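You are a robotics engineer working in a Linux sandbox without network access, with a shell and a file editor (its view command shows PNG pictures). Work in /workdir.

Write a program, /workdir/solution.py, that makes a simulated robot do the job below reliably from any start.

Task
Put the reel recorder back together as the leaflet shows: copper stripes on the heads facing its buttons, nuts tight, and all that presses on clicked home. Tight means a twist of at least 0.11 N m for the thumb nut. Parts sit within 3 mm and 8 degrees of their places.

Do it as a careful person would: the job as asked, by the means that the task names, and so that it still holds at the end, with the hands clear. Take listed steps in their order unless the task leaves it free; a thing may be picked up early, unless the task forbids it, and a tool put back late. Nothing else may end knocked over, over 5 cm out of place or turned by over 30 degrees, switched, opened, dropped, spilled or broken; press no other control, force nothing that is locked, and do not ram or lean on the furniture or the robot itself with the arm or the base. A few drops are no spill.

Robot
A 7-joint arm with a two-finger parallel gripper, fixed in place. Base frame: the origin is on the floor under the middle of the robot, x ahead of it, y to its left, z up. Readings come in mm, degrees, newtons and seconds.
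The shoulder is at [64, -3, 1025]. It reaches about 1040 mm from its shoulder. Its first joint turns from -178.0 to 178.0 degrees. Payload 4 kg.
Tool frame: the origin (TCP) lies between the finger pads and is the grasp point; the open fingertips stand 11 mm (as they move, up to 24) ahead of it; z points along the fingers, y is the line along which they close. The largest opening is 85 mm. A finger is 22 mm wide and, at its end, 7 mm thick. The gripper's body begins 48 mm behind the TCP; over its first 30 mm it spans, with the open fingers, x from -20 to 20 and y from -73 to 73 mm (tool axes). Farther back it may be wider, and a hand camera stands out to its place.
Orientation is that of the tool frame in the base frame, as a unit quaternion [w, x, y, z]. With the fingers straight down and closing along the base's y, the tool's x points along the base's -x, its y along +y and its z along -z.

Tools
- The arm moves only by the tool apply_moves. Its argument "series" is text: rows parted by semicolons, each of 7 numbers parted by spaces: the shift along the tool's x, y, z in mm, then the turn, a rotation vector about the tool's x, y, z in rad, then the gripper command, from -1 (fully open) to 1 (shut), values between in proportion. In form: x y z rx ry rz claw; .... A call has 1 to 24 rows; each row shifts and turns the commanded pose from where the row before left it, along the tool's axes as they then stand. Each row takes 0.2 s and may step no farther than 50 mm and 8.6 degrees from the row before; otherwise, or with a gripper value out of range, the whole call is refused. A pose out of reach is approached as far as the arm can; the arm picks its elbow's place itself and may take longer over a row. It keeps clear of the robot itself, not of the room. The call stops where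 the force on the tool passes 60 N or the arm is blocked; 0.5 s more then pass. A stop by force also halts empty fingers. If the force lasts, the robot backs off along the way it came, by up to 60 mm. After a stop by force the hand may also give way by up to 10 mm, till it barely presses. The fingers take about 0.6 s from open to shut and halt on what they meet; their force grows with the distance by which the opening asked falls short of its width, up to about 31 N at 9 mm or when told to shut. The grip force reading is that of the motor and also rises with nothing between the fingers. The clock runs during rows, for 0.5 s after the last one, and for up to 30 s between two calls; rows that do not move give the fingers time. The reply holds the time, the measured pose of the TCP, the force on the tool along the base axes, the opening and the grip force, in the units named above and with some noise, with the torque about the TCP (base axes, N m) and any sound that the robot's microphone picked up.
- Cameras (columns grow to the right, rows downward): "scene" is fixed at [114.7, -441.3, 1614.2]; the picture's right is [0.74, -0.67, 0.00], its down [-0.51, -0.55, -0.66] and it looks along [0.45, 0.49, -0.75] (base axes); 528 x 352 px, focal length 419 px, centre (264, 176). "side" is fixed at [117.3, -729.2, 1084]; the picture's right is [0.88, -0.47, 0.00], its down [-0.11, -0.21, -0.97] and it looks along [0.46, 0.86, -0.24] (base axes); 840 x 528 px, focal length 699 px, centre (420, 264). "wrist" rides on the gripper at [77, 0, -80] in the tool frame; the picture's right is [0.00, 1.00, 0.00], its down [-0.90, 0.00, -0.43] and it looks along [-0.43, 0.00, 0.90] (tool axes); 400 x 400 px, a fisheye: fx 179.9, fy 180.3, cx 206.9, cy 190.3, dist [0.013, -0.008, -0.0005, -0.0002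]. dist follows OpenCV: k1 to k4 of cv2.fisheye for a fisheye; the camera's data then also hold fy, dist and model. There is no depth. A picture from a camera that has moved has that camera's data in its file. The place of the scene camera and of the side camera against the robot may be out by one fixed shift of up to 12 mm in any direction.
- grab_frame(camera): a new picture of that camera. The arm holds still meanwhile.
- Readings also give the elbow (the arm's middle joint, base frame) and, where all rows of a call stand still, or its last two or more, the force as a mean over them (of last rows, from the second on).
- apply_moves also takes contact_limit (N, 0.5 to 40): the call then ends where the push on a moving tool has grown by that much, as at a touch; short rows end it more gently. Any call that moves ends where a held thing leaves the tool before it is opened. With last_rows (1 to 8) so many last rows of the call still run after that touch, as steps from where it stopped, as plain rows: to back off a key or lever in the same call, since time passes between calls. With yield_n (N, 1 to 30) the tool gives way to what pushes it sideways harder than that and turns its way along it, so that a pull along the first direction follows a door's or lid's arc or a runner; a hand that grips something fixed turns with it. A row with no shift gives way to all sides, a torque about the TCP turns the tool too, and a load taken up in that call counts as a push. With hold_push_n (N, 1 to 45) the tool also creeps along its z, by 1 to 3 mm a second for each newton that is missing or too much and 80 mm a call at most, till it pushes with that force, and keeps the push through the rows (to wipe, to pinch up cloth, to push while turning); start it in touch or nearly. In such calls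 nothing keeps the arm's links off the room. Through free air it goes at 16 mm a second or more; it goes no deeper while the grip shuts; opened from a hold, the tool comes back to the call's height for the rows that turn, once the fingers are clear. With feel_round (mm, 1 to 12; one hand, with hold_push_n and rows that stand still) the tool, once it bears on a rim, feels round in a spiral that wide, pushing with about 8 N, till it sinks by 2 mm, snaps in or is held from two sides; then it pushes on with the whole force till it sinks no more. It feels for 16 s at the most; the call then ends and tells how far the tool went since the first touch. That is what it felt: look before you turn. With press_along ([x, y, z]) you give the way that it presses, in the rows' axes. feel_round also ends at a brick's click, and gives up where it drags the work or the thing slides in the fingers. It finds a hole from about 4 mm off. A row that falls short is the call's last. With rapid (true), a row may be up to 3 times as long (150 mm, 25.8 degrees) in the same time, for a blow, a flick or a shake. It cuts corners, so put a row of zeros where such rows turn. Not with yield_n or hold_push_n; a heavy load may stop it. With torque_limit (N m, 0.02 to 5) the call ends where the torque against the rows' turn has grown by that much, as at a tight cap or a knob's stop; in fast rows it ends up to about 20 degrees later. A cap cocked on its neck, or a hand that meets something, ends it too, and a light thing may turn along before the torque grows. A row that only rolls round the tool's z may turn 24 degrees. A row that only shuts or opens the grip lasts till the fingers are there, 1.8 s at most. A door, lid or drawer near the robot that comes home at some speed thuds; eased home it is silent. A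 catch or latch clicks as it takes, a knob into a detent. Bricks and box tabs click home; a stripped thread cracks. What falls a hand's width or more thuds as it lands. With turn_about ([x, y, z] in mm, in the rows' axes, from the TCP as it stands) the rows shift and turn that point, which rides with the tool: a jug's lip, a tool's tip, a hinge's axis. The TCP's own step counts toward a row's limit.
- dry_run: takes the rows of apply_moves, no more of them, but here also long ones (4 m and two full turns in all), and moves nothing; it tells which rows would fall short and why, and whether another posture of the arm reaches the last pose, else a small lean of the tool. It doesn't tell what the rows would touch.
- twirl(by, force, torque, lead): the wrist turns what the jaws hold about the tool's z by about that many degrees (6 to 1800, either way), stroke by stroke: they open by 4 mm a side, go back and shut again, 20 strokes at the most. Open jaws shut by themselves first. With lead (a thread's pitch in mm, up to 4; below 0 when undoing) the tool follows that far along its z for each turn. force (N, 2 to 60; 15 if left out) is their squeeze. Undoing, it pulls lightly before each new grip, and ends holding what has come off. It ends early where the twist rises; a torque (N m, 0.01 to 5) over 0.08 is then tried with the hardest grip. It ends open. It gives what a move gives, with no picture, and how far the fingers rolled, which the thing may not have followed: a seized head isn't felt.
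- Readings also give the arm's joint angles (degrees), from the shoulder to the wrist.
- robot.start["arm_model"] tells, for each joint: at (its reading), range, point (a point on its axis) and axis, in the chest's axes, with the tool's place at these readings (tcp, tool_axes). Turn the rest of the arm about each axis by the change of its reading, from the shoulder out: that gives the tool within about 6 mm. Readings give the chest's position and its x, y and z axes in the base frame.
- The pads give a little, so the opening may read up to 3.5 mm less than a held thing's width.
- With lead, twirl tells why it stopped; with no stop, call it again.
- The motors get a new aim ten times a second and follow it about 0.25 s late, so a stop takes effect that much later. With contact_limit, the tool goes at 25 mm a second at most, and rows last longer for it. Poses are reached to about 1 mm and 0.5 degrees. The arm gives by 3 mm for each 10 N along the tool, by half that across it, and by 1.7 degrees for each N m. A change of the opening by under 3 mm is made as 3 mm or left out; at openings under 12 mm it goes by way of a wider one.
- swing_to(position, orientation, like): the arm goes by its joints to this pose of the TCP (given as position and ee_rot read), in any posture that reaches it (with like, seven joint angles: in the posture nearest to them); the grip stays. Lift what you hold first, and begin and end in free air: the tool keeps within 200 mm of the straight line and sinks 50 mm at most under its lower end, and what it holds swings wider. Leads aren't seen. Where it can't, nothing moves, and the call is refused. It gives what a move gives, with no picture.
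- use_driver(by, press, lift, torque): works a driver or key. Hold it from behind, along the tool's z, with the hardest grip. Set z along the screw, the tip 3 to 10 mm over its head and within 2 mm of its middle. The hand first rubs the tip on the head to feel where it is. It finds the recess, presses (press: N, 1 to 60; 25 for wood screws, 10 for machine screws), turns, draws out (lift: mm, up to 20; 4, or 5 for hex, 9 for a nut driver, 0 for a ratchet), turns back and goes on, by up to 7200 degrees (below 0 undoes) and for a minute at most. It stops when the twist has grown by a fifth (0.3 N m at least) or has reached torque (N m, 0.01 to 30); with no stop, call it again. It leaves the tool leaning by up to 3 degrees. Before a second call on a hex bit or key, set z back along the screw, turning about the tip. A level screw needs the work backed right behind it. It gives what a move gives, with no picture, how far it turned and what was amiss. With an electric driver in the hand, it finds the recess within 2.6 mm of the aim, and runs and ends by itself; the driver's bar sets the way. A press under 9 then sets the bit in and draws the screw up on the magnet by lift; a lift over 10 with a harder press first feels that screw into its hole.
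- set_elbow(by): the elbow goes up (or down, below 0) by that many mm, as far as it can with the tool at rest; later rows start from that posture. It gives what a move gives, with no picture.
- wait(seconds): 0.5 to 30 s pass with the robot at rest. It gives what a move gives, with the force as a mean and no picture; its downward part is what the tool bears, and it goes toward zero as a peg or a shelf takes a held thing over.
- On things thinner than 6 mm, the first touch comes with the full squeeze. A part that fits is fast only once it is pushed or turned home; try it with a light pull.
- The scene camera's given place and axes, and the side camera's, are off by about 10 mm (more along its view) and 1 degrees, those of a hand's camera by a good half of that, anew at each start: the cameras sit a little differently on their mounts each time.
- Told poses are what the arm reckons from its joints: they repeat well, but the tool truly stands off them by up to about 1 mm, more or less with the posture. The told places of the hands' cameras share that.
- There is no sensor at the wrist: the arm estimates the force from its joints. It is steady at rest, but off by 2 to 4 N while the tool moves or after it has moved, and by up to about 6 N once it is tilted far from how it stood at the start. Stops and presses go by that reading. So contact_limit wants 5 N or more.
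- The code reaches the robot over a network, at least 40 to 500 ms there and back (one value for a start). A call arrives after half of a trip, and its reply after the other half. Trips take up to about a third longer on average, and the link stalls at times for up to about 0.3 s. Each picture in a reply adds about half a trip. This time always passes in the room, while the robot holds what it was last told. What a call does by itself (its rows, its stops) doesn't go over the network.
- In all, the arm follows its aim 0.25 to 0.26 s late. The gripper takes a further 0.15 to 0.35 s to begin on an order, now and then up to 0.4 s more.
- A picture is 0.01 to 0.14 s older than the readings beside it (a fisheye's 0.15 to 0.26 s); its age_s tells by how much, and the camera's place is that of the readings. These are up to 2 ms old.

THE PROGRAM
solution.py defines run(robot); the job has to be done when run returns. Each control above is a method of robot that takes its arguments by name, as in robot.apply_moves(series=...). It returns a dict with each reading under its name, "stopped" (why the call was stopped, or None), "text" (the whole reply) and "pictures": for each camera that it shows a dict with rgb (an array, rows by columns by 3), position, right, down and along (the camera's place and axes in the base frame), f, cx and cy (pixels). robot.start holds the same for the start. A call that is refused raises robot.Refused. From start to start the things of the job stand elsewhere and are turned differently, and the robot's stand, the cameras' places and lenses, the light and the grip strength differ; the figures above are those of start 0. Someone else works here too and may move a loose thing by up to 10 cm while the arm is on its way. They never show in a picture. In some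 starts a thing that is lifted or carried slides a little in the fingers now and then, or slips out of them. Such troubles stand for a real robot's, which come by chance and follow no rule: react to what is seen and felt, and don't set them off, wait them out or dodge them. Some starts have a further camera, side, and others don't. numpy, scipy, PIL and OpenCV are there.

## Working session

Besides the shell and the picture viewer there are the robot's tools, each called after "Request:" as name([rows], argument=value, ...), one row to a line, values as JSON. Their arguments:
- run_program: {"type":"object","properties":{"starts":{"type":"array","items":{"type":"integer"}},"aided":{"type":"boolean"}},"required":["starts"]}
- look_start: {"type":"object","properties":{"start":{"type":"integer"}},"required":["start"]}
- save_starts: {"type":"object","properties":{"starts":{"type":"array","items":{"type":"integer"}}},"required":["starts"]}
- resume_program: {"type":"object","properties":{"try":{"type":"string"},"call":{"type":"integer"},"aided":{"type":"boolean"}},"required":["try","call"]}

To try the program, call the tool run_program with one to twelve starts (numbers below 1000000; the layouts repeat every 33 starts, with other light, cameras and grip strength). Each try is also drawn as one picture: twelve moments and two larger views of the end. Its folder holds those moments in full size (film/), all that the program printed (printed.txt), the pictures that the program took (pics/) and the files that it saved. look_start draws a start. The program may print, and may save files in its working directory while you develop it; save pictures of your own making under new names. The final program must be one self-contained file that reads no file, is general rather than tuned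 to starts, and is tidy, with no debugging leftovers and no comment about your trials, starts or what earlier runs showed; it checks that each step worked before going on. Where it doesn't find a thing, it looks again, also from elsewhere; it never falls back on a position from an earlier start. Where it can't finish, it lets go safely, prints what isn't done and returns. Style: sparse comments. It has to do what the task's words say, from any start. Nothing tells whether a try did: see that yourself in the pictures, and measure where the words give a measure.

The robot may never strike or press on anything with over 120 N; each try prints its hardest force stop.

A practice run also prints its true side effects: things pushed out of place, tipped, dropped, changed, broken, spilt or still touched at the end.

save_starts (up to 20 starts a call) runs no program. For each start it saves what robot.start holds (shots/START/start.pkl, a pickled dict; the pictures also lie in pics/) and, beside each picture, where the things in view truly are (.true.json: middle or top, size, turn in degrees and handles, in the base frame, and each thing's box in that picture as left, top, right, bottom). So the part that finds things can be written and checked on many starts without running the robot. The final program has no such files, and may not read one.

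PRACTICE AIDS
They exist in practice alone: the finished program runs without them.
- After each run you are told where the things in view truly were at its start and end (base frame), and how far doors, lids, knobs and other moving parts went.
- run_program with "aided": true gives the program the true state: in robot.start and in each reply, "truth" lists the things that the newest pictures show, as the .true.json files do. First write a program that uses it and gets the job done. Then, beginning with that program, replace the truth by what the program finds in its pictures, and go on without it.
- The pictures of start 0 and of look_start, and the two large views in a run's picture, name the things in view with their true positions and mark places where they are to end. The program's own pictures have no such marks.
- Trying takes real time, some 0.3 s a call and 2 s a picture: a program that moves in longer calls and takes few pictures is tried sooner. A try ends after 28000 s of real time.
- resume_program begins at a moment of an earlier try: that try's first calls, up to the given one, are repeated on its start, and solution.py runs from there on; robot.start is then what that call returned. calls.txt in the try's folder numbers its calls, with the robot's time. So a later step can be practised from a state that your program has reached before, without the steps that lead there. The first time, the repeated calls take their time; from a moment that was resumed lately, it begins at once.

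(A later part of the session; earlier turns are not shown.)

Request:
run_program(starts=[0,1,2,6,8,11,13,20,22,26], aided=true)

```text
start 0: the program ran to its end; ended at 779 s after 467 calls; force stops 0; side effects: none; picture: runs/022_start0/film.png
truly, at the start (base frame, mm): reel recorder deck middle [570.0, 150.0, 804.0], turned -90.0 degrees; reel table middle [613.0, 591.0, 754.0], turned -72.0 degrees; full tape reel middle [635.0, 405.0, 767.0], turned -90.0 degrees; guide roller middle [351.0, 495.0, 748.0], turned 88.0 degrees; reel table middle [728.0, -272.0, 752.0], turned 59.0 degrees; empty tape reel middle [635.0, -105.0, 767.0], turned -90.0 degrees; guide roller middle [484.0, -271.0, 755.0], turned 7.0 degrees; pinch roller middle [353.0, -21.0, 751.0], turned 109.0 degrees; reel keeper middle [532.0, 543.0, 759.0], turned -143.0 degrees; control knob middle [350.0, 594.0, 753.0], turned 0.0 degrees; reel keeper middle [392.0, -143.0, 759.0], turned -166.0 degrees; control knob middle [365.0, 237.0, 757.0], turned -92.0 degrees; thumb nut middle [436.0, 542.0, 755.0], turned 73.0 degrees; thumb nut middle [529.0, -319.0, 751.0], turned -166.0 degrees; thumb nut middle [416.0, 8.0, 755.0], turned 37.0 degrees; erase head middle [346.0, 399.0, 754.0], turned 166.0 degrees
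truly, at the end (base frame, mm): reel recorder deck middle [570.0, 150.0, 804.0], turned -90.0 degrees; reel table middle [613.0, 591.0, 754.0], turned -72.0 degrees; full tape reel middle [635.0, 405.0, 767.0], turned -90.0 degrees; guide roller middle [496.0, 378.0, 755.0], turned 112.0 degrees; reel table middle [728.0, -272.0, 752.0], turned 59.0 degrees; empty tape reel middle [635.0, -105.0, 767.0], turned -90.0 degrees; guide roller middle [484.0, -271.0, 755.0], turned 7.0 degrees; pinch roller middle [513.0, -135.0, 755.0], turned 84.0 degrees; reel keeper middle [532.0, 543.0, 759.0], turned -143.0 degrees; control knob middle [434.0, 426.0, 757.0], turned 49.0 degrees; reel keeper middle [472.0, -70.0, 759.0], turned -7.0 degrees; control knob middle [581.0, -283.0, 757.0], turned -179.0 degrees; thumb nut middle [436.0, 542.0, 755.0], turned 73.0 degrees; thumb nut middle [442.0, -246.0, 755.0], turned 88.0 degrees; thumb nut middle [416.0, 8.0, 755.0], turned 37.0 degrees; erase head middle [512.0, 458.0, 759.0], turned -59.0 degrees
real 1036 s, in calls 887 s

start 1: the program ran to its end; ended at 753 s after 466 calls; force stops 0; side effects: none; picture: runs/022_start1/film.png
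truly, at the start (base frame, mm): reel recorder deck middle [473.0, 150.0, 804.0], turned -90.0 degrees; reel table middle [524.0, 504.0, 754.0], turned -54.0 degrees; full tape reel middle [537.0, 406.0, 767.0], turned -90.0 degrees; guide roller middle [297.0, 530.0, 755.0], turned 178.0 degrees; reel table middle [545.0, -319.0, 751.0], turned 22.0 degrees; empty tape reel middle [539.0, -104.0, 767.0], turned -90.0 degrees; guide roller middle [310.0, -232.0, 755.0], turned 174.0 degrees; pinch roller middle [439.0, -77.0, 755.0], turned -48.0 degrees; reel keeper middle [449.0, 593.0, 759.0], turned 108.0 degrees; control knob middle [252.0, 492.0, 753.0], turned -84.0 degrees; reel keeper middle [362.0, -94.0, 759.0], turned 80.0 degrees; control knob middle [251.0, 580.0, 753.0], turned 8.0 degrees; thumb nut middle [400.0, 330.0, 755.0], turned 109.0 degrees; thumb nut middle [250.0, -117.0, 751.0], turned 86.0 degrees; thumb nut middle [468.0, -276.0, 755.0], turned 114.0 degrees; erase head middle [292.0, 150.0, 759.0], turned 117.0 degrees
truly, at the end (base frame, mm): reel recorder deck middle [473.0, 150.0, 804.0], turned -90.0 degrees; reel table middle [524.0, 504.0, 754.0], turned -54.0 degrees; full tape reel middle [537.0, 406.0, 767.0], turned -90.0 degrees; guide roller middle [329.0, 538.0, 755.0], turned -114.0 degrees; reel table middle [545.0, -319.0, 751.0], turned 22.0 degrees; empty tape reel middle [539.0, -104.0, 767.0], turned -90.0 degrees; guide roller middle [310.0, -232.0, 755.0], turned 174.0 degrees; pinch roller middle [439.0, -77.0, 755.0], turned -48.0 degrees; reel keeper middle [449.0, 593.0, 759.0], turned 108.0 degrees; control knob middle [431.0, 466.0, 757.0], turned -49.0 degrees; reel keeper middle [339.0, -131.0,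 759.0], turned -4.0 degrees; control knob middle [383.0, 530.0, 757.0], turned 3.0 degrees; thumb nut middle [361.0, 401.0, 755.0], turned 112.0 degrees; thumb nut middle [376.0, -246.0, 755.0], turned -66.0 degrees; thumb nut middle [520.0, -243.0, 755.0], turned 161.0 degrees; erase head middle [449.0, -255.0, 759.0], turned -59.0 degrees
real 1010 s, in calls 886 s

start 2: the program ran to its end; ended at 711 s after 399 calls; force stops 0; side effects: reel knob1 on the floor; picture: runs/022_start2/film.png
truly, at the start (base frame, mm): reel recorder deck middle [672.0, 119.0, 804.0], turned -90.0 degrees; reel table middle [712.0, 554.0, 754.0], turned 135.0 degrees; full tape reel middle [738.0, 374.0, 767.0], turned -90.0 degrees; guide roller middle [550.0, 533.0, 755.0], turned 64.0 degrees; reel table middle [705.0, -314.0, 754.0], turned -107.0 degrees; empty tape reel middle [736.0, -136.0, 767.0], turned -90.0 degrees; guide roller middle [448.0, -102.0, 748.0], turned 83.0 degrees; pinch roller middle [451.0, -25.0, 751.0], turned -176.0 degrees; reel keeper middle [484.0, 500.0, 759.0], turned -52.0 degrees; control knob middle [564.0, 471.0, 757.0], turned -54.0 degrees; reel keeper middle [487.0, -245.0, 759.0], turned 58.0 degrees; control knob middle [529.0, 311.0, 757.0], turned -42.0 degrees; thumb nut middle [449.0, 419.0, 751.0], turned -90.0 degrees; thumb nut middle [574.0, -331.0, 755.0], turned 125.0 degrees; thumb nut middle [646.0, -116.0, 755.0], turned 6.0 degrees; erase head middle [607.0, 555.0, 759.0], turned 84.0 degrees
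truly, at the end (base frame, mm): reel recorder deck middle [672.0, 119.0, 804.0], turned -90.0 degrees; reel table middle [712.0, 554.0, 754.0], turned 135.0 degrees; full tape reel middle [738.0, 374.0, 767.0], turned -90.0 degrees; guide roller middle [550.0, 533.0, 755.0], turned 64.0 degrees; reel table middle [705.0, -314.0, 754.0], turned -107.0 degrees; empty tape reel middle [736.0, -136.0, 767.0], turned -90.0 degrees; guide roller middle [532.0, -138.0, 755.0], turned -83.0 degrees; pinch roller middle [550.0, -278.0, 755.0], turned 155.0 degrees; reel keeper middle [484.0, 500.0, 759.0], turned -52.0 degrees; control knob middle [627.0, 422.0, 757.0], turned -29.0 degrees; reel keeper middle [487.0, -245.0, 759.0], turned 58.0 degrees; control knob middle [265.0, 355.0, 12.0], turned 139.0 degrees; thumb nut middle [558.0, 409.0, 755.0], turned 158.0 degrees; thumb nut middle [567.0, -211.0, 755.0], turned 132.0 degrees; thumb nut middle [646.0, -116.0, 755.0], turned 6.0 degrees; erase head middle [607.0, 555.0, 759.0], turned 84.0 degrees
real 914 s, in calls 772 s

start 6: the program ran to its end; ended at 796 s after 466 calls; force stops 0; side effects: none; picture: runs/022_start6/film.png
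truly, at the start (base frame, mm): reel recorder deck middle [424.0, 9.0, 804.0], turned -90.0 degrees; reel table middle [446.0, 474.0, 752.0], turned -91.0 degrees; full tape reel middle [491.0, 263.0, 767.0], turned -90.0 degrees; guide roller middle [272.0, 317.0, 755.0], turned -4.0 degrees; reel table middle [531.0, -467.0, 750.0], turned 166.0 degrees; empty tape reel middle [487.0, -247.0, 767.0], turned -90.0 degrees; guide roller middle [302.0, -343.0, 755.0], turned -78.0 degrees; pinch roller middle [234.0, 59.0, 755.0], turned -66.0 degrees; reel keeper middle [204.0, 362.0, 750.0], turned -82.0 degrees; control knob middle [371.0, 466.0, 757.0], turned -157.0 degrees; reel keeper middle [298.0, -389.0, 759.0], turned -93.0 degrees; control knob middle [236.0, 125.0, 757.0], turned 32.0 degrees; thumb nut middle [220.0, 214.0, 755.0], turned -1.0 degrees; thumb nut middle [242.0, -388.0, 755.0], turned 128.0 degrees; thumb nut middle [367.0, -473.0, 746.0], turned 175.0 degrees; erase head middle [414.0, 421.0, 759.0], turned -14.0 degrees
truly, at the end (base frame, mm): reel recorder deck middle [424.0, 9.0, 804.0], turned -90.0 degrees; reel table middle [446.0, 474.0, 752.0], turned -91.0 degrees; full tape reel middle [492.0, 263.0, 767.0], turned -91.0 degrees; guide roller middle [273.0, 317.0, 755.0], turned -4.0 degrees; reel table middle [531.0, -467.0, 750.0], turned 166.0 degrees; empty tape reel middle [487.0, -247.0, 767.0], turned -90.0 degrees; guide roller middle [302.0, -343.0, 755.0], turned -78.0 degrees; pinch roller middle [418.0, -378.0, 755.0], turned -106.0 degrees; reel keeper middle [377.0, 340.0, 759.0], turned -114.0 degrees; control knob middle [489.0, 397.0, 757.0], turned 174.0 degrees; reel keeper middle [298.0, -389.0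, 759.0], turned -93.0 degrees; control knob middle [468.0, -379.0, 757.0], turned 79.0 degrees; thumb nut middle [357.0, -284.0, 755.0], turned -82.0 degrees; thumb nut middle [250.0, -392.0, 755.0], turned 132.0 degrees; thumb nut middle [367.0, -473.0, 746.0], turned 175.0 degrees; erase head middle [414.0, 421.0, 759.0], turned -14.0 degrees
real 1061 s, in calls 946 s

start 8: the program ran to its end; ended at 854 s after 505 calls; force stops 0; side effects: none; picture: runs/022_start8/film.png
truly, at the start (base frame, mm): reel recorder deck middle [420.0, 0.0, 804.0], turned -90.0 degrees; reel table middle [640.0, 310.0, 745.0], turned -55.0 degrees; full tape reel middle [485.0, 255.0, 767.0], turned -90.0 degrees; guide roller middle [227.0, 428.0, 755.0], turned -146.0 degrees; reel table middle [476.0, -356.0, 754.0], turned 160.0 degrees; empty tape reel middle [485.0, -255.0, 767.0], turned -90.0 degrees; guide roller middle [232.0, -102.0, 755.0], turned 167.0 degrees; pinch roller middle [419.0, -418.0, 755.0], turned -133.0 degrees; reel keeper middle [386.0, 448.0, 759.0], turned -17.0 degrees; control knob middle [381.0, 371.0, 757.0], turned -80.0 degrees; reel keeper middle [234.0, -363.0, 759.0], turned -97.0 degrees; control knob middle [334.0, 376.0, 757.0], turned 85.0 degrees; thumb nut middle [198.0, 303.0, 751.0], turned -88.0 degrees; thumb nut middle [299.0, -319.0, 755.0], turned -121.0 degrees; thumb nut middle [279.0, -185.0, 755.0], turned 107.0 degrees; erase head middle [222.0, 264.0, 759.0], turned 10.0 degrees
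truly, at the end (base frame, mm): reel recorder deck middle [420.0, 0.0, 804.0], turned -90.0 degrees; reel table middle [640.0, 310.0, 745.0], turned -55.0 degrees; full tape reel middle [485.0, 255.0, 767.0], turned -90.0 degrees; guide roller middle [227.0, 428.0, 755.0], turned -146.0 degrees; reel table middle [476.0, -356.0, 754.0], turned 160.0 degrees; empty tape reel middle [485.0, -255.0, 767.0], turned -90.0 degrees; guide roller middle [247.0, -146.0, 755.0], turned 171.0 degrees; pinch roller middle [322.0, -425.0, 755.0], turned -32.0 degrees; reel keeper middle [467.0, 387.0, 759.0], turned -34.0 degrees; control knob middle [406.0, 385.0, 757.0], turned -150.0 degrees; reel keeper middle [234.0, -363.0, 759.0], turned -97.0 degrees; control knob middle [334.0, 376.0, 757.0], turned 85.0 degrees; thumb nut middle [267.0, 364.0, 755.0], turned -173.0 degrees; thumb nut middle [299.0, -319.0, 755.0], turned -121.0 degrees; thumb nut middle [274.0, -178.0, 755.0], turned 135.0 degrees; erase head middle [291.0, 299.0, 759.0], turned -30.0 degrees
real 1128 s, in calls 993 s

start 11: the program ran to its end; ended at 873 s after 489 calls; force stops 0; side effects: none; picture: runs/022_start11/film.png
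truly, at the start (base frame, mm): reel recorder deck middle [420.0, 0.0, 804.0], turned -90.0 degrees; reel table middle [448.0, 196.0, 754.0], turned 151.0 degrees; full tape reel middle [485.0, 255.0, 767.0], turned -90.0 degrees; guide roller middle [382.0, 441.0, 755.0], turned -159.0 degrees; reel table middle [575.0, -386.0, 752.0], turned 96.0 degrees; empty tape reel middle [485.0, -255.0, 767.0], turned -90.0 degrees; guide roller middle [395.0, -476.0, 746.0], turned 142.0 degrees; pinch roller middle [234.0, -260.0, 755.0], turned -165.0 degrees; reel keeper middle [275.0, 476.0, 750.0], turned -5.0 degrees; control knob middle [254.0, 119.0, 757.0], turned -99.0 degrees; reel keeper middle [404.0, -354.0, 759.0], turned -179.0 degrees; control knob middle [256.0, 168.0, 757.0], turned 3.0 degrees; thumb nut middle [338.0, 472.0, 746.0], turned 124.0 degrees; thumb nut middle [238.0, -156.0, 755.0], turned 61.0 degrees; thumb nut middle [267.0, -7.0, 755.0], turned -84.0 degrees; erase head middle [248.0, 301.0, 759.0], turned -154.0 degrees
truly, at the end (base frame, mm): reel recorder deck middle [420.0, 0.0, 804.0], turned -90.0 degrees; reel table middle [448.0, 196.0, 754.0], turned 151.0 degrees; full tape reel middle [485.0, 255.0, 767.0], turned -90.0 degrees; guide roller middle [382.0, 441.0, 755.0], turned -159.0 degrees; reel table middle [575.0, -386.0, 752.0], turned 96.0 degrees; empty tape reel middle [485.0, -255.0, 767.0], turned -90.0 degrees; guide roller middle [395.0, -476.0, 746.0], turned 142.0 degrees; pinch roller middle [234.0, -260.0, 755.0], turned -165.0 degrees; reel keeper middle [363.0, 309.0, 759.0], turned -9.0 degrees; control knob middle [254.0, 119.0, 757.0], turned -99.0 degrees; reel keeper middle [444.0, -380.0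, 759.0], turned -138.0 degrees; control knob middle [256.0, 168.0, 757.0], turned 3.0 degrees; thumb nut middle [338.0, 472.0, 746.0], turned 124.0 degrees; thumb nut middle [238.0, -156.0, 755.0], turned 61.0 degrees; thumb nut middle [262.0, 82.0, 755.0], turned -88.0 degrees; erase head middle [490.0, 387.0, 759.0], turned -30.0 degrees
real 1084 s, in calls 970 s

start 13: the program ran to its end; ended at 825 s after 526 calls; force stops 0; side effects: none; picture: runs/022_start13/film.png
truly, at the start (base frame, mm): reel recorder deck middle [420.0, 0.0, 804.0], turned -90.0 degrees; reel table middle [472.0, 368.0, 754.0], turned 83.0 degrees; full tape reel middle [485.0, 255.0, 767.0], turned -90.0 degrees; guide roller middle [194.0, 203.0, 748.0], turned 96.0 degrees; reel table middle [537.0, -423.0, 754.0], turned 45.0 degrees; empty tape reel middle [485.0, -255.0, 767.0], turned -90.0 degrees; guide roller middle [266.0, -403.0, 755.0], turned -93.0 degrees; pinch roller middle [200.0, -215.0, 751.0], turned -165.0 degrees; reel keeper middle [400.0, 357.0, 759.0], turned -169.0 degrees; control knob middle [292.0, 413.0, 757.0], turned 106.0 degrees; reel keeper middle [305.0, -425.0, 759.0], turned -65.0 degrees; control knob middle [215.0, 286.0, 757.0], turned 66.0 degrees; thumb nut middle [222.0, 432.0, 755.0], turned -83.0 degrees; thumb nut middle [276.0, -326.0, 755.0], turned -95.0 degrees; thumb nut middle [396.0, -294.0, 755.0], turned 87.0 degrees; erase head middle [357.0, 180.0, 759.0], turned 130.0 degrees
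truly, at the end (base frame, mm): reel recorder deck middle [420.0, 0.0, 804.0], turned -90.0 degrees; reel table middle [472.0, 368.0, 754.0], turned 83.0 degrees; full tape reel middle [485.0, 255.0, 767.0], turned -90.0 degrees; guide roller middle [379.0, 309.0, 755.0], turned 136.0 degrees; reel table middle [537.0, -423.0, 754.0], turned 45.0 degrees; empty tape reel middle [314.0, -244.0, 755.0], turned -122.0 degrees; guide roller middle [266.0, -403.0, 755.0], turned -93.0 degrees; pinch roller middle [498.0, -332.0, 755.0], turned -97.0 degrees; reel keeper middle [400.0, 357.0, 759.0], turned -169.0 degrees; control knob middle [307.0, 412.0, 757.0], turned -71.0 degrees; reel keeper middle [305.0, -425.0, 759.0], turned -65.0 degrees; control knob middle [266.0, 356.0, 757.0], turned 58.0 degrees; thumb nut middle [383.0, 425.0, 755.0], turned 17.0 degrees; thumb nut middle [276.0, -326.0, 755.0], turned -95.0 degrees; thumb nut middle [413.0, -288.0, 755.0], turned 29.0 degrees; erase head middle [357.0, 180.0, 759.0], turned 130.0 degrees
real 1054 s, in calls 933 s

start 20: the program ran to its end; ended at 881 s after 492 calls; force stops 0; side effects: none; picture: runs/022_start20/film.png
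truly, at the start (base frame, mm): reel recorder deck middle [482.0, 90.0, 804.0], turned 88.0 degrees; reel table middle [614.0, 428.0, 754.0], turned 119.0 degrees; full tape reel middle [585.0, 355.0, 767.0], turned -90.0 degrees; guide roller middle [525.0, 579.0, 746.0], turned 130.0 degrees; reel table middle [588.0, -374.0, 751.0], turned 79.0 degrees; empty tape reel middle [585.0, -155.0, 767.0], turned -90.0 degrees; guide roller middle [370.0, -123.0, 755.0], turned 33.0 degrees; pinch roller middle [391.0, -341.0, 755.0], turned 168.0 degrees; reel keeper middle [297.0, 427.0, 750.0], turned 85.0 degrees; control knob middle [449.0, 578.0, 748.0], turned -136.0 degrees; reel keeper middle [415.0, -90.0, 759.0], turned 38.0 degrees; control knob middle [321.0, 553.0, 757.0], turned 9.0 degrees; thumb nut middle [488.0, 526.0, 755.0], turned -9.0 degrees; thumb nut middle [468.0, -251.0, 755.0], turned -110.0 degrees; thumb nut middle [327.0, -139.0, 755.0], turned 44.0 degrees; erase head middle [376.0, 475.0, 759.0], turned -131.0 degrees
truly, at the end (base frame, mm): reel recorder deck middle [482.0, 90.0, 804.0], turned 88.0 degrees; reel table middle [614.0, 428.0, 754.0], turned 119.0 degrees; full tape reel middle [585.0, 355.0, 767.0], turned -90.0 degrees; guide roller middle [525.0, 579.0, 746.0], turned 130.0 degrees; reel table middle [588.0, -374.0, 751.0], turned 79.0 degrees; empty tape reel middle [585.0, -155.0, 767.0], turned -90.0 degrees; guide roller middle [370.0, -123.0, 755.0], turned 33.0 degrees; pinch roller middle [391.0, -341.0, 755.0], turned 168.0 degrees; reel keeper middle [542.0, -280.0, 759.0], turned -23.0 degrees; control knob middle [449.0, 578.0, 748.0], turned -136.0 degrees; reel keeper middle [366.0, -280.0, 759.0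], turned 97.0 degrees; control knob middle [446.0, 431.0, 757.0], turned -25.0 degrees; thumb nut middle [537.0, 500.0, 755.0], turned -171.0 degrees; thumb nut middle [468.0, -251.0, 755.0], turned -110.0 degrees; thumb nut middle [327.0, -139.0, 755.0], turned 44.0 degrees; erase head middle [383.0, 479.0, 759.0], turned -150.0 degrees
real 1132 s, in calls 1001 s

start 22: the program ran to its end; ended at 975 s after 515 calls; force stops 0; side effects: none; picture: runs/022_start22/film.png
truly, at the start (base frame, mm): reel recorder deck middle [520.0, 50.0, 804.0], turned -90.0 degrees; reel table middle [537.0, 502.0, 754.0], turned 141.0 degrees; full tape reel middle [585.0, 305.0, 767.0], turned -90.0 degrees; guide roller middle [327.0, 77.0, 755.0], turned 32.0 degrees; reel table middle [583.0, -378.0, 754.0], turned 36.0 degrees; empty tape reel middle [585.0, -205.0, 767.0], turned -90.0 degrees; guide roller middle [480.0, -384.0, 755.0], turned -62.0 degrees; pinch roller middle [327.0, -250.0, 755.0], turned 64.0 degrees; reel keeper middle [379.0, 299.0, 759.0], turned 71.0 degrees; reel keeper middle [363.0, -432.0, 750.0], turned 167.0 degrees; control knob middle [410.0, 389.0, 757.0], turned 140.0 degrees; thumb nut middle [297.0, 383.0, 746.0], turned 124.0 degrees; thumb nut middle [378.0, -164.0, 755.0], turned -54.0 degrees; thumb nut middle [470.0, -245.0, 755.0], turned -31.0 degrees; erase head middle [359.0, 246.0, 759.0], turned 107.0 degrees; play head middle [354.0, 29.0, 759.0], turned -98.0 degrees
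truly, at the end (base frame, mm): reel recorder deck middle [520.0, 50.0, 804.0], turned -90.0 degrees; reel table middle [537.0, 502.0, 754.0], turned 141.0 degrees; full tape reel middle [585.0, 305.0, 767.0], turned -90.0 degrees; guide roller middle [327.0, 77.0, 755.0], turned 32.0 degrees; reel table middle [583.0, -378.0, 754.0], turned 36.0 degrees; empty tape reel middle [585.0, -205.0, 767.0], turned -90.0 degrees; guide roller middle [480.0, -384.0, 755.0], turned -62.0 degrees; pinch roller middle [327.0, -250.0, 755.0], turned 64.0 degrees; reel keeper middle [454.0, 329.0, 759.0], turned 67.0 degrees; control knob middle [472.0, 251.0, 757.0], turned -110.0 degrees; reel keeper middle [510.0, -314.0, 759.0], turned 61.0 degrees; control knob middle [384.0, 465.0, 757.0], turned 138.0 degrees; thumb nut middle [297.0, 383.0, 746.0], turned 124.0 degrees; thumb nut middle [378.0, -164.0, 755.0], turned -54.0 degrees; thumb nut middle [470.0, -245.0, 755.0], turned -31.0 degrees; erase head middle [359.0, 246.0, 759.0], turned 107.0 degrees
real 1204 s, in calls 1056 s

start 26: the program ran to its end; ended at 763 s after 470 calls; force stops 0; side effects: none; picture: runs/022_start26/film.png
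truly, at the start (base frame, mm): reel recorder deck middle [477.0, 37.0, 804.0], turned -90.0 degrees; reel table middle [550.0, 244.0, 754.0], turned 116.0 degrees; full tape reel middle [543.0, 292.0, 767.0], turned -90.0 degrees; guide roller middle [369.0, 406.0, 755.0], turned 166.0 degrees; reel table middle [492.0, -419.0, 754.0], turned -172.0 degrees; empty tape reel middle [542.0, -218.0, 767.0], turned -90.0 degrees; guide roller middle [356.0, -227.0, 755.0], turned -39.0 degrees; pinch roller middle [254.0, -242.0, 746.0], turned -12.0 degrees; reel keeper middle [476.0, 472.0, 759.0], turned -111.0 degrees; control knob middle [243.0, 242.0, 752.0], turned -100.0 degrees; reel keeper middle [313.0, -301.0, 759.0], turned 81.0 degrees; control knob middle [249.0, 475.0, 748.0], turned -35.0 degrees; thumb nut middle [301.0, 470.0, 755.0], turned 152.0 degrees; thumb nut middle [416.0, -309.0, 755.0], turned 99.0 degrees; thumb nut middle [311.0, -36.0, 755.0], turned -70.0 degrees; erase head middle [377.0, 358.0, 759.0], turned 65.0 degrees
truly, at the end (base frame, mm): reel recorder deck middle [477.0, 37.0, 804.0], turned -90.0 degrees; reel table middle [550.0, 244.0, 754.0], turned 116.0 degrees; full tape reel middle [543.0, 292.0, 767.0], turned -90.0 degrees; guide roller middle [369.0, 406.0, 755.0], turned 166.0 degrees; reel table middle [492.0, -419.0, 754.0], turned -172.0 degrees; empty tape reel middle [542.0, -218.0, 767.0], turned -90.0 degrees; guide roller middle [356.0, -227.0, 755.0], turned -39.0 degrees; pinch roller middle [419.0, -239.0, 755.0], turned -49.0 degrees; reel keeper middle [476.0, 472.0, 759.0], turned -111.0 degrees; control knob middle [316.0, 370.0, 757.0], turned -168.0 degrees; reel keeper middle [302.0,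 -269.0, 759.0], turned -127.0 degrees; control knob middle [451.0, 393.0, 757.0], turned 19.0 degrees; thumb nut middle [301.0, 470.0, 755.0], turned 152.0 degrees; thumb nut middle [411.0, -310.0, 755.0], turned -128.0 degrees; thumb nut middle [311.0, -36.0, 755.0], turned -70.0 degrees; erase head middle [402.0, 363.0, 759.0], turned 60.0 degrees
real 951 s, in calls 830 s
```

```bash
cd /workdir && wc -l src/*.py && ls runs | tail -15
```

```text
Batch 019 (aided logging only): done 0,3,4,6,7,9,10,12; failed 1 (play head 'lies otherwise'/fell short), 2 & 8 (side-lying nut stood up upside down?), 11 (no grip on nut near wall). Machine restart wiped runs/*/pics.
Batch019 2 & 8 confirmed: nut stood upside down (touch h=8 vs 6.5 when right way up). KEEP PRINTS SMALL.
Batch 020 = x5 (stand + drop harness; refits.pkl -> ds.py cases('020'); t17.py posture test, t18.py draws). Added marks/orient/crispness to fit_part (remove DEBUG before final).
  143 src/a_head.py
  208 src/b_view.py
  160 src/c_parts.py
  143 src/d_terrain.py
  222 src/e_arm.py
  270 src/f_seeing.py
  178 src/g_grasp.py
  163 src/h_job.py
  278 src/i_job.py
 1765 total
020_start25
020_start28
020_start29
020_start8
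021_start0
022_start0
022_start1
022_start11
022_start13
022_start2
022_start20
022_start22
022_start26
022_start6
022_start8
```

```bash
cd /workdir && for d in runs/022_start*; do echo "== $d"; grep -E "stood|!!|unwind|dropped" $d/trace.txt | cut -c1-170 | head -24; done
```

```text
== runs/022_start0
2   unwind [56, 3, 0, 87, 0, 89, 123] [-5, -10, -4, 104, -1, 66, 1]
96 stood 1 knob p[435.  426.3 757.3] tilt 0 yaw 0 m 2.23
124 stood 1 knob p[ 560.3 -223.5  757.3] tilt 0 yaw 60 m 2.44
150 stood 1 erase head p[512.1 458.2 758.8] tilt 0 yaw -62 m 1.70
176 stood 1 pinch roller p[ 513.6 -135.9  754.8] tilt 0 yaw -30 m 1.79
206 stood 1 thumb nut p[ 415.7 -254.9  754.8] tilt 0 yaw -90 m 1.98
236 stood 1 guide roller p[496.5 378.3 754.8] tilt 0 yaw -180 m 1.59
271 dropped reel keeper [540. -63. 858.]
383 stood 4 reel keeper p[472.6 -70.8 758.8] tilt 90 yaw -179 m 2.22
399 dropped red cap [ 473. -199.  815.]
438 stood 1 red cap p[ 472.7 -199.7  755.8] tilt 0 yaw -119 m 2.03
455 dropped thumb nut [ 417. -255.  835.]
466 stood 0 thumb nut p[ 442.8 -246.6  754.8] tilt 0 yaw 135 m 2.03
== runs/022_start1
2   unwind [36, 26, -5, 57, 2, 96, 139] [-3, -10, -2, 103, 0, 66, 0]
97 stood 1 red cap p[ 423.9 -190.9  755.9] tilt 0 yaw 60 m 2.07
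126 stood 1 knob p[383.5 529.7 757.4] tilt 0 yaw -45 m 2.34
151 stood 1 knob p[431.9 466.3 757.4] tilt 0 yaw 180 m 2.38
202 stood 2 play head p[412.3 403.4 758.9] tilt 0 yaw 148 m 1.37
261 stood 2 thumb nut p[ 376.5 -246.5  754.9] tilt 0 yaw -75 m 2.07
264   unwind [-12, 13, 32, 96, 173, -72, -133] [-34, 24, 3, 78, -1, 77, 57]
278 dropped thumb nut [ 501. -231.  842.]
290 stood 0 thumb nut p[ 520.4 -243.4  754.9] tilt 0 yaw 89 m 2.08
306 dropped guide roller [318. 514. 854.]
318 stood 0 guide roller p[330.  537.8 754.9] tilt 0 yaw -146 m 1.88
334 dropped erase head [ 449. -254.  819.]
345   unwind [-26, 27, 28, 76, 167, -79, -85] [-33, 24, 1, 78, 0, 77, 75]
354   unwind [-49, 22, -32, 85, -168, -75, 76] [-54, 27, -36, 79, -163, -78, 98]
360   unwind [-52, 27, -33, 78, -165, -78, 98] [-33, 18, 2, 87, 0, 74, 29]
377 stood 1 erase head p[ 448.7 -255.9  758.9] tilt 0 yaw -60 m 1.79
393 dropped reel keeper [ 352. -126.  857.]
407 stood 0 reel keeper p[ 339.5 -131.1  758.9] tilt 0 yaw -148 m 2.33
425 dropped green cap [ 569. -213.  829.]
428   unwind [-27, 35, -9, 60, 5, 84, -39] [-17, 23, 2, 80, -1, 76, -80]
462   unwind [-35, 40, -25, 53, -163, -88, 135] [-12, 32, 19, 66, -10, 82, 51]
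464 stood 1 green cap p[ 568.6 -215.6  755.9] tilt 0 yaw -150 m 1.44
== runs/022_start11
2   unwind [1, 15, -34, 76, 8, 91, 145] [-7, -10, -5, 103, -2, 67, 2]
107 stood 1 green cap p[ 323.  -380.5  755.8] tilt 0 yaw 30 m 1.73
115   unwind [-95, 39, -132, 122, -152, -86, 173] [-93, 29, -122, 118, -155, -79, 137]
124 !! pick Trouble the grip on the thumb nut failed
124 !! guard the grip on the thumb nut failed
127   unwind [-134, 14, -139, 119, -170, -72, 166] [-60, 31, 8, 67, -4, 81, 68]
156 stood 1 red cap p[ 342.2 -293.4  755.8] tilt 0 yaw 180 m 2.13
184 stood 1 reel keeper p[363.5 309.1 758.8] tilt 0 yaw 60 m 2.11
195 stood 0 thumb nut p[338.4 471.8 745.8] tilt 0 yaw -147 m 1.86
210 stood 0 guide roller p[ 395.6 -476.2  745.8] tilt 0 yaw 103 m 1.29
217   unwind [-45, 36, 29, 61, -17, 86, 110] [66, 19, 7, 85, -2, 75, 41]
231 dropped head cover [301. 420. 826.]
241   unwind [39, 30, -30, 73, -165, -80, 90] [64, 16, 1, 90, 0, 73, 37]
263   unwind [41, 23, -30, 84, -168, -76, 148] [48, 20, -18, 85, -173, -75, 83]
270   unwind [49, 21, -21, 84, -171, -75, 77] [64, 19, -2, 85, 0, 74, 12]
283 !! pick Trouble the head cover lies otherwise than it seemed
283 !! guard the head cover lies otherwise than it seemed
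287 !! refit Lost the thumb nut is no longer where it lay
287 !! refit Lost the thumb nut is no longer where it lay
287 !! guard the thumb nut is no longer where it lay
313 dropped reel keeper [ 419. -380.  818.]
335   unwind [-49, 29, -21, 72, -169, -79, 68] [-39, 25, 6, 76, -3, 77, -2]
350 stood 1 reel keeper p[ 444.  -380.1  758.8] tilt 0 yaw -60 m 2.35
364 dropped red cap [ 419. -347.  818.]
== runs/022_start13
2   unwind [56, 15, -1, 73, 0, 91, 123] [-5, -10, -4, 103, -1, 66, 2]
125 stood 3 knob p[266.1 355.7 757.5] tilt 0 yaw 60 m 2.37
159 stood 1 green cap p[ 347.2 -356.1  756. ] tilt 0 yaw -149 m 1.76
168   unwind [-60, 22, -28, 84, -169, -76, 52] [69, 21, 3, 82, -1, 75, 73]
178   unwind [61, 21, -15, 83, -173, -75, 42] [71, 21, 2, 83, 0, 75, -69]
197 stood 1 thumb nut p[339.7 364.2 755. ] tilt 0 yaw -105 m 1.95
227 stood 1 pinch roller p[ 322.8 -260.3  755. ] tilt 0 yaw 0 m 1.69
254 stood 1 guide roller p[379.4 308.3 755. ] tilt 0 yaw -75 m 1.93
269 dropped red cap [ 434. -380.  811.]
309 stood 1 red cap p[ 434.4 -381.8  756. ] tilt 0 yaw -149 m 2.13
323 !! pick Trouble the grip on the thumb nut failed
323 !! guard the grip on the thumb nut failed
340 dropped pinch roller [ 425. -267.  821.]
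420 stood 2 pinch roller p[ 498.1 -332.3  755. ] tilt 0 yaw 60 m 1.80
438 dropped knob [290. 412. 838.]
448   unwind [66, 27, 26, 75, 167, -79, -79] [57, 27, 1, 74, 0, 79, 83]
478 stood 1 knob p[307.6 412.7 757.5] tilt 0 yaw -60 m 2.37
494 dropped head cover [428. 338. 804.]
497   unwind [57, 27, 24, 74, 168, -79, -164] [39, 15, 1, 91, 0, 72, 61]
525 !! pick Trouble the grip on the head cover failed
525 !! guard the grip on the head cover failed
== runs/022_start2
2   unwind [-10, 29, -51, 62, 22, 97, 145] [-8, -10, -6, 103, -1, 66, 2]
74   unwind [39, 44, -5, 43, 3, 92, -62] [-26, 41, 17, 50, -11, 90, 39]
100 stood 1 thumb nut p[ 565.9 -212.2  754.8] tilt 0 yaw 15 m 2.11
136 stood 1 thumb nut p[536.6 395.1 754.8] tilt 0 yaw 60 m 2.01
148   unwind [26, 15, 42, 95, -10, 73, -102] [-9, 10, 7, 97, -1, 71, -167]
165 stood 1 guide roller p[ 532.4 -138.4  754.8] tilt 0 yaw -150 m 1.93
177   unwind [-7, 11, -18, 97, -175, -71, 68] [-39, 15, -45, 96, -168, -72, 171]
187   unwind [-41, 18, -50, 94, -164, -73, 167] [-51, 47, -57, 55, -141, -93, 157]
196   unwind [-40, 40, -25, 54, -163, -88, 170] [-20, 35, 19, 62, -11, 84, 57]
198 stood 1 pinch roller p[ 551.5 -278.1  754.8] tilt 0 yaw -120 m 1.61
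220 dropped head cover [ 544. -207.  849.]
251 !! pick Trouble the grip on the head cover failed
251 !! guard the grip on the head cover failed
282 dropped thumb nut [535. 396. 839.]
294 stood 0 thumb nut p[558.2 410.7 754.8] tilt 0 yaw -176 m 2.08
308 dropped knob [483. 293. 824.]
311   unwind [32, 29, -4, 70, 2, 80, 7] [32, 17, 3, 88, -1, 73, 70]
388 !! refit Lost the knob is no longer where it lay
388 !! refit Lost the knob is no longer where it lay
388 !! guard the knob is no longer where it lay
== runs/022_start20
2   unwind [6, 14, -30, 75, 7, 91, 144] [-8, -10, -6, 104, -2, 66, 2]
130 stood 1 red cap p[ 390.  -224.5  756.3] tilt 0 yaw -29 m 2.06
157 stood 1 knob p[383.6 393.1 757.8] tilt 0 yaw 105 m 2.31
187 stood 1 reel keeper p[ 542.5 -279.8  759.3] tilt 0 yaw 0 m 2.33
198 stood 0 knob p[448.7 577.7 748.8] tilt 0 yaw 3 m 1.55
201 stood 0 guide roller p[525.6 578.8 746.3] tilt 0 yaw -119 m 1.31
218 dropped reel keeper [ 410. -344.  855.]
255 stood 1 reel keeper p[ 366.7 -280.3  759.3] tilt 0 yaw 45 m 2.30
271 dropped head cover [409. 378. 837.]
329 !! pick Trouble the head cover lies otherwise than it seemed
329 !! guard the head cover lies otherwise than it seemed
345 dropped play head [409. 378. 817.]
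348   unwind [29, 32, -32, 69, -163, -82, 172] [45, 16, 3, 89, -1, 73, 57]
408 !! pick Trouble the head cover lies otherwise than it seemed
408 !! guard the head cover lies otherwise than it seemed
424 dropped thumb nut [519. 480. 857.]
436 stood 0 thumb nut p[537.2 500.3 755.3] tilt 0 yaw -177 m 2.10
452 dropped erase head [383. 480. 808.]
462   unwind [43, 43, -25, 48, -162, -91, 97] [62, 38, 16, 55, -9, 87, 51]
491 stood 1 erase head p[383.1 479.3 759.3] tilt 0 yaw -149 m 1.50
== runs/022_start22
2   unwind [-17, 22, 30, 64, -11, 95, -135] [-3, -10, -2, 104, 0, 66, 1]
75   unwind [46, 44, 11, 43, -7, 92, 1] [-42, 1, -10, 108, 0, 70, 71]
110 stood 1 green cap p[ 398.6 -280.6  756. ] tilt 0 yaw 150 m 1.67
159 !! pick Trouble the play head lies otherwise than it seemed
159 !! guard the play head lies otherwise than it seemed
172 stood 0 thumb nut p[297.5 383.5 746. ] tilt 0 yaw -26 m 1.74
183 !! refit Lost the reel keeper is no longer where it lay
183 !! refit Lost the reel keeper is no longer where it lay
183 !! guard the reel keeper is no longer where it lay
211 dropped red cap [ 375. -346.  835.]
263 !! pick Trouble the red cap lies otherwise than it seemed
263 !! guard the red cap lies otherwise than it seemed
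282 dropped reel keeper [413. 336. 854.]
318 stood 1 reel keeper p[454.4 329.6 759. ] tilt 0 yaw 0 m 2.11
342 dropped head cover [456. 365. 852.]
380   unwind [53, 44, 17, 44, 167, -92, -101] [50, 43, 8, 44, -5, 92, 55]
382 !! refit Lost the head cover is no longer where it lay
382 !! refit Lost the head cover is no longer where it lay
382 !! guard the head cover is no longer where it lay
406 dropped green cap [ 453. -309.  852.]
416   unwind [-52, 30, -20, 71, -169, -80, 113] [-34, 23, 6, 79, -2, 76, 41]
475 stood 2 green cap p[ 397.2 -272.6  756. ] tilt 0 yaw 61 m 1.63
492 dropped head cover [431. 358. 825.]
505 !! refit Lost the head cover is no longer where it lay
== runs/022_start26
2   unwind [53, 14, 0, 74, 0, 91, 127] [-4, -10, -3, 104, -1, 66, 1]
137 stood 1 green cap p[ 482.9 -326.8  756.3] tilt 0 yaw -121 m 1.79
165 stood 1 knob p[451.2 393.5 757.8] tilt 0 yaw 165 m 2.29
192   unwind [64, 16, 16, 91, 175, -73, -137] [56, 18, 2, 87, 0, 74, 46]
194 stood 1 knob p[315.9 370.1 757.8] tilt 0 yaw 180 m 2.35
222 stood 1 pinch roller p[ 419.5 -239.5  755.3] tilt 0 yaw 30 m 1.75
238 dropped erase head [404. 361. 803.]
279 stood 1 erase head p[402.3 362.7 759.3] tilt 0 yaw 66 m 1.51
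294 dropped head cover [359. 282. 811.]
344 !! pick Trouble the head cover lies otherwise than it seemed
344 !! guard the head cover lies otherwise than it seemed
348   unwind [32, 17, -9, 89, 3, 73, -69] [-43, 22, 0, 81, 0, 76, 63]
362 dropped thumb nut [ 411. -311.  855.]
424 stood 2 thumb nut p[ 411.1 -310.4  755.3] tilt 0 yaw -150 m 1.87
439   unwind [28, 21, -15, 84, 5, 75, -44] [-53, 11, -3, 96, 0, 71, 50]
456 dropped reel keeper [ 323. -279.  829.]
469 stood 0 reel keeper p[ 302.7 -268.9  759.3] tilt 0 yaw 44 m 2.28
== runs/022_start6
2   unwind [1, 27, 41, 60, -17, 97, -145] [-5, -10, -3, 104, -1, 66, 2]
51   unwind [-11, -15, 16, 122, 4, 72, 84] [-55, 0, 4, 109, 0, 70, 99]
96   unwind [52, 17, 13, 88, 175, -73, -128] [47, 23, 4, 80, -1, 76, 76]
98 stood 1 reel keeper p[376.9 340.7 759.1] tilt 0 yaw 180 m 2.47
124 stood 1 knob p[489.5 397.5 757.6] tilt 0 yaw 15 m 2.31
152 stood 1 thumb nut p[ 357.4 -284.5  755.1] tilt 0 yaw 165 m 1.77
173 stood 1 pinch roller p[ 395.4 -354.8  755.1] tilt 0 yaw -30 m 1.73
176 stood 0 thumb nut p[ 367.  -472.4  746.1] tilt 0 yaw -5 m 1.83
193 dropped knob [ 468. -380.  837.]
196   unwind [-19, 40, 51, 61, 149, -90, -172] [-33, 22, 9, 81, -3, 76, -56]
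232 stood 1 knob p[ 468.3 -379.3  757.6] tilt 0 yaw 150 m 2.25
246 !! pick Trouble the grip on the thumb nut failed
246 !! guard the grip on the thumb nut failed
264 dropped play head [305. 390. 834.]
301 stood 1 play head p[304.3 390.7 759.1] tilt 0 yaw 90 m 1.35
317 dropped pinch roller [ 399. -360.  807.]
329 stood 0 pinch roller p[ 418.1 -378.5  755.1] tilt 0 yaw 159 m 1.82
346 dropped head cover [344. 261. 827.]
465 stood 4 head cover p[343.3 260.9 762.1] tilt 180 yaw 180 m 1.36
== runs/022_start8
2   unwind [-29, 22, -65, 76, 20, 93, 146] [-7, -10, -5, 103, -2, 66, 2]
82 !! refit Lost the guide roller is no longer where it lay
82 !! refit Lost the guide roller is no longer where it lay
82 !! guard the guide roller is no longer where it lay
119 stood 1 reel keeper p[467.7 387.8 759.3] tilt 0 yaw -0 m 1.95
145 stood 1 erase head p[290.9 299.4 759.3] tilt 0 yaw -36 m 1.38
203 stood 3 thumb nut p[267.9 363.8 755.3] tilt 0 yaw 30 m 2.20
220   unwind [-50, 25, 18, 78, -8, 77, -145] [-43, 27, 6, 74, -3, 79, -3]
223 dropped red cap [ 399. -367.  811.]
291 stood 2 red cap p[ 378.6 -349.3  756.3] tilt 0 yaw 90 m 2.14
294   unwind [-86, 61, -106, 82, -117, -108, 175] [-74, -2, -29, 111, -1, 70, 65]
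306 !! pick Trouble the grip on the thumb nut failed
306 !! guard the grip on the thumb nut failed
324 dropped pinch roller [ 318. -400.  821.]
336 stood 0 pinch roller p[ 322.6 -425.5  755.3] tilt 0 yaw -133 m 1.49
342   unwind [-47, 26, 21, 76, -9, 79, 68] [47, 23, -1, 79, 0, 76, 30]
356 dropped knob [403. 355. 838.]
362   unwind [71, 16, 39, 93, 168, -74, -109] [55, 30, 12, 69, -6, 81, 96]
369 stood 0 knob p[406.4 384.9 757.8] tilt 0 yaw 13 m 2.37
395 dropped head cover [ 439. -328.  804.]
398   unwind [-21, 29, 33, 74, 164, -80, -163] [-43, 17, 4, 88, -1, 73, 87]
484   unwind [-13, 15, 36, 94, 170, -73, -127] [-40, 11, 1, 96, 0, 72, -98]
496 !! refit Lost the head cover is no longer where it lay
496 !! refit Lost the head cover is no longer where it lay
```

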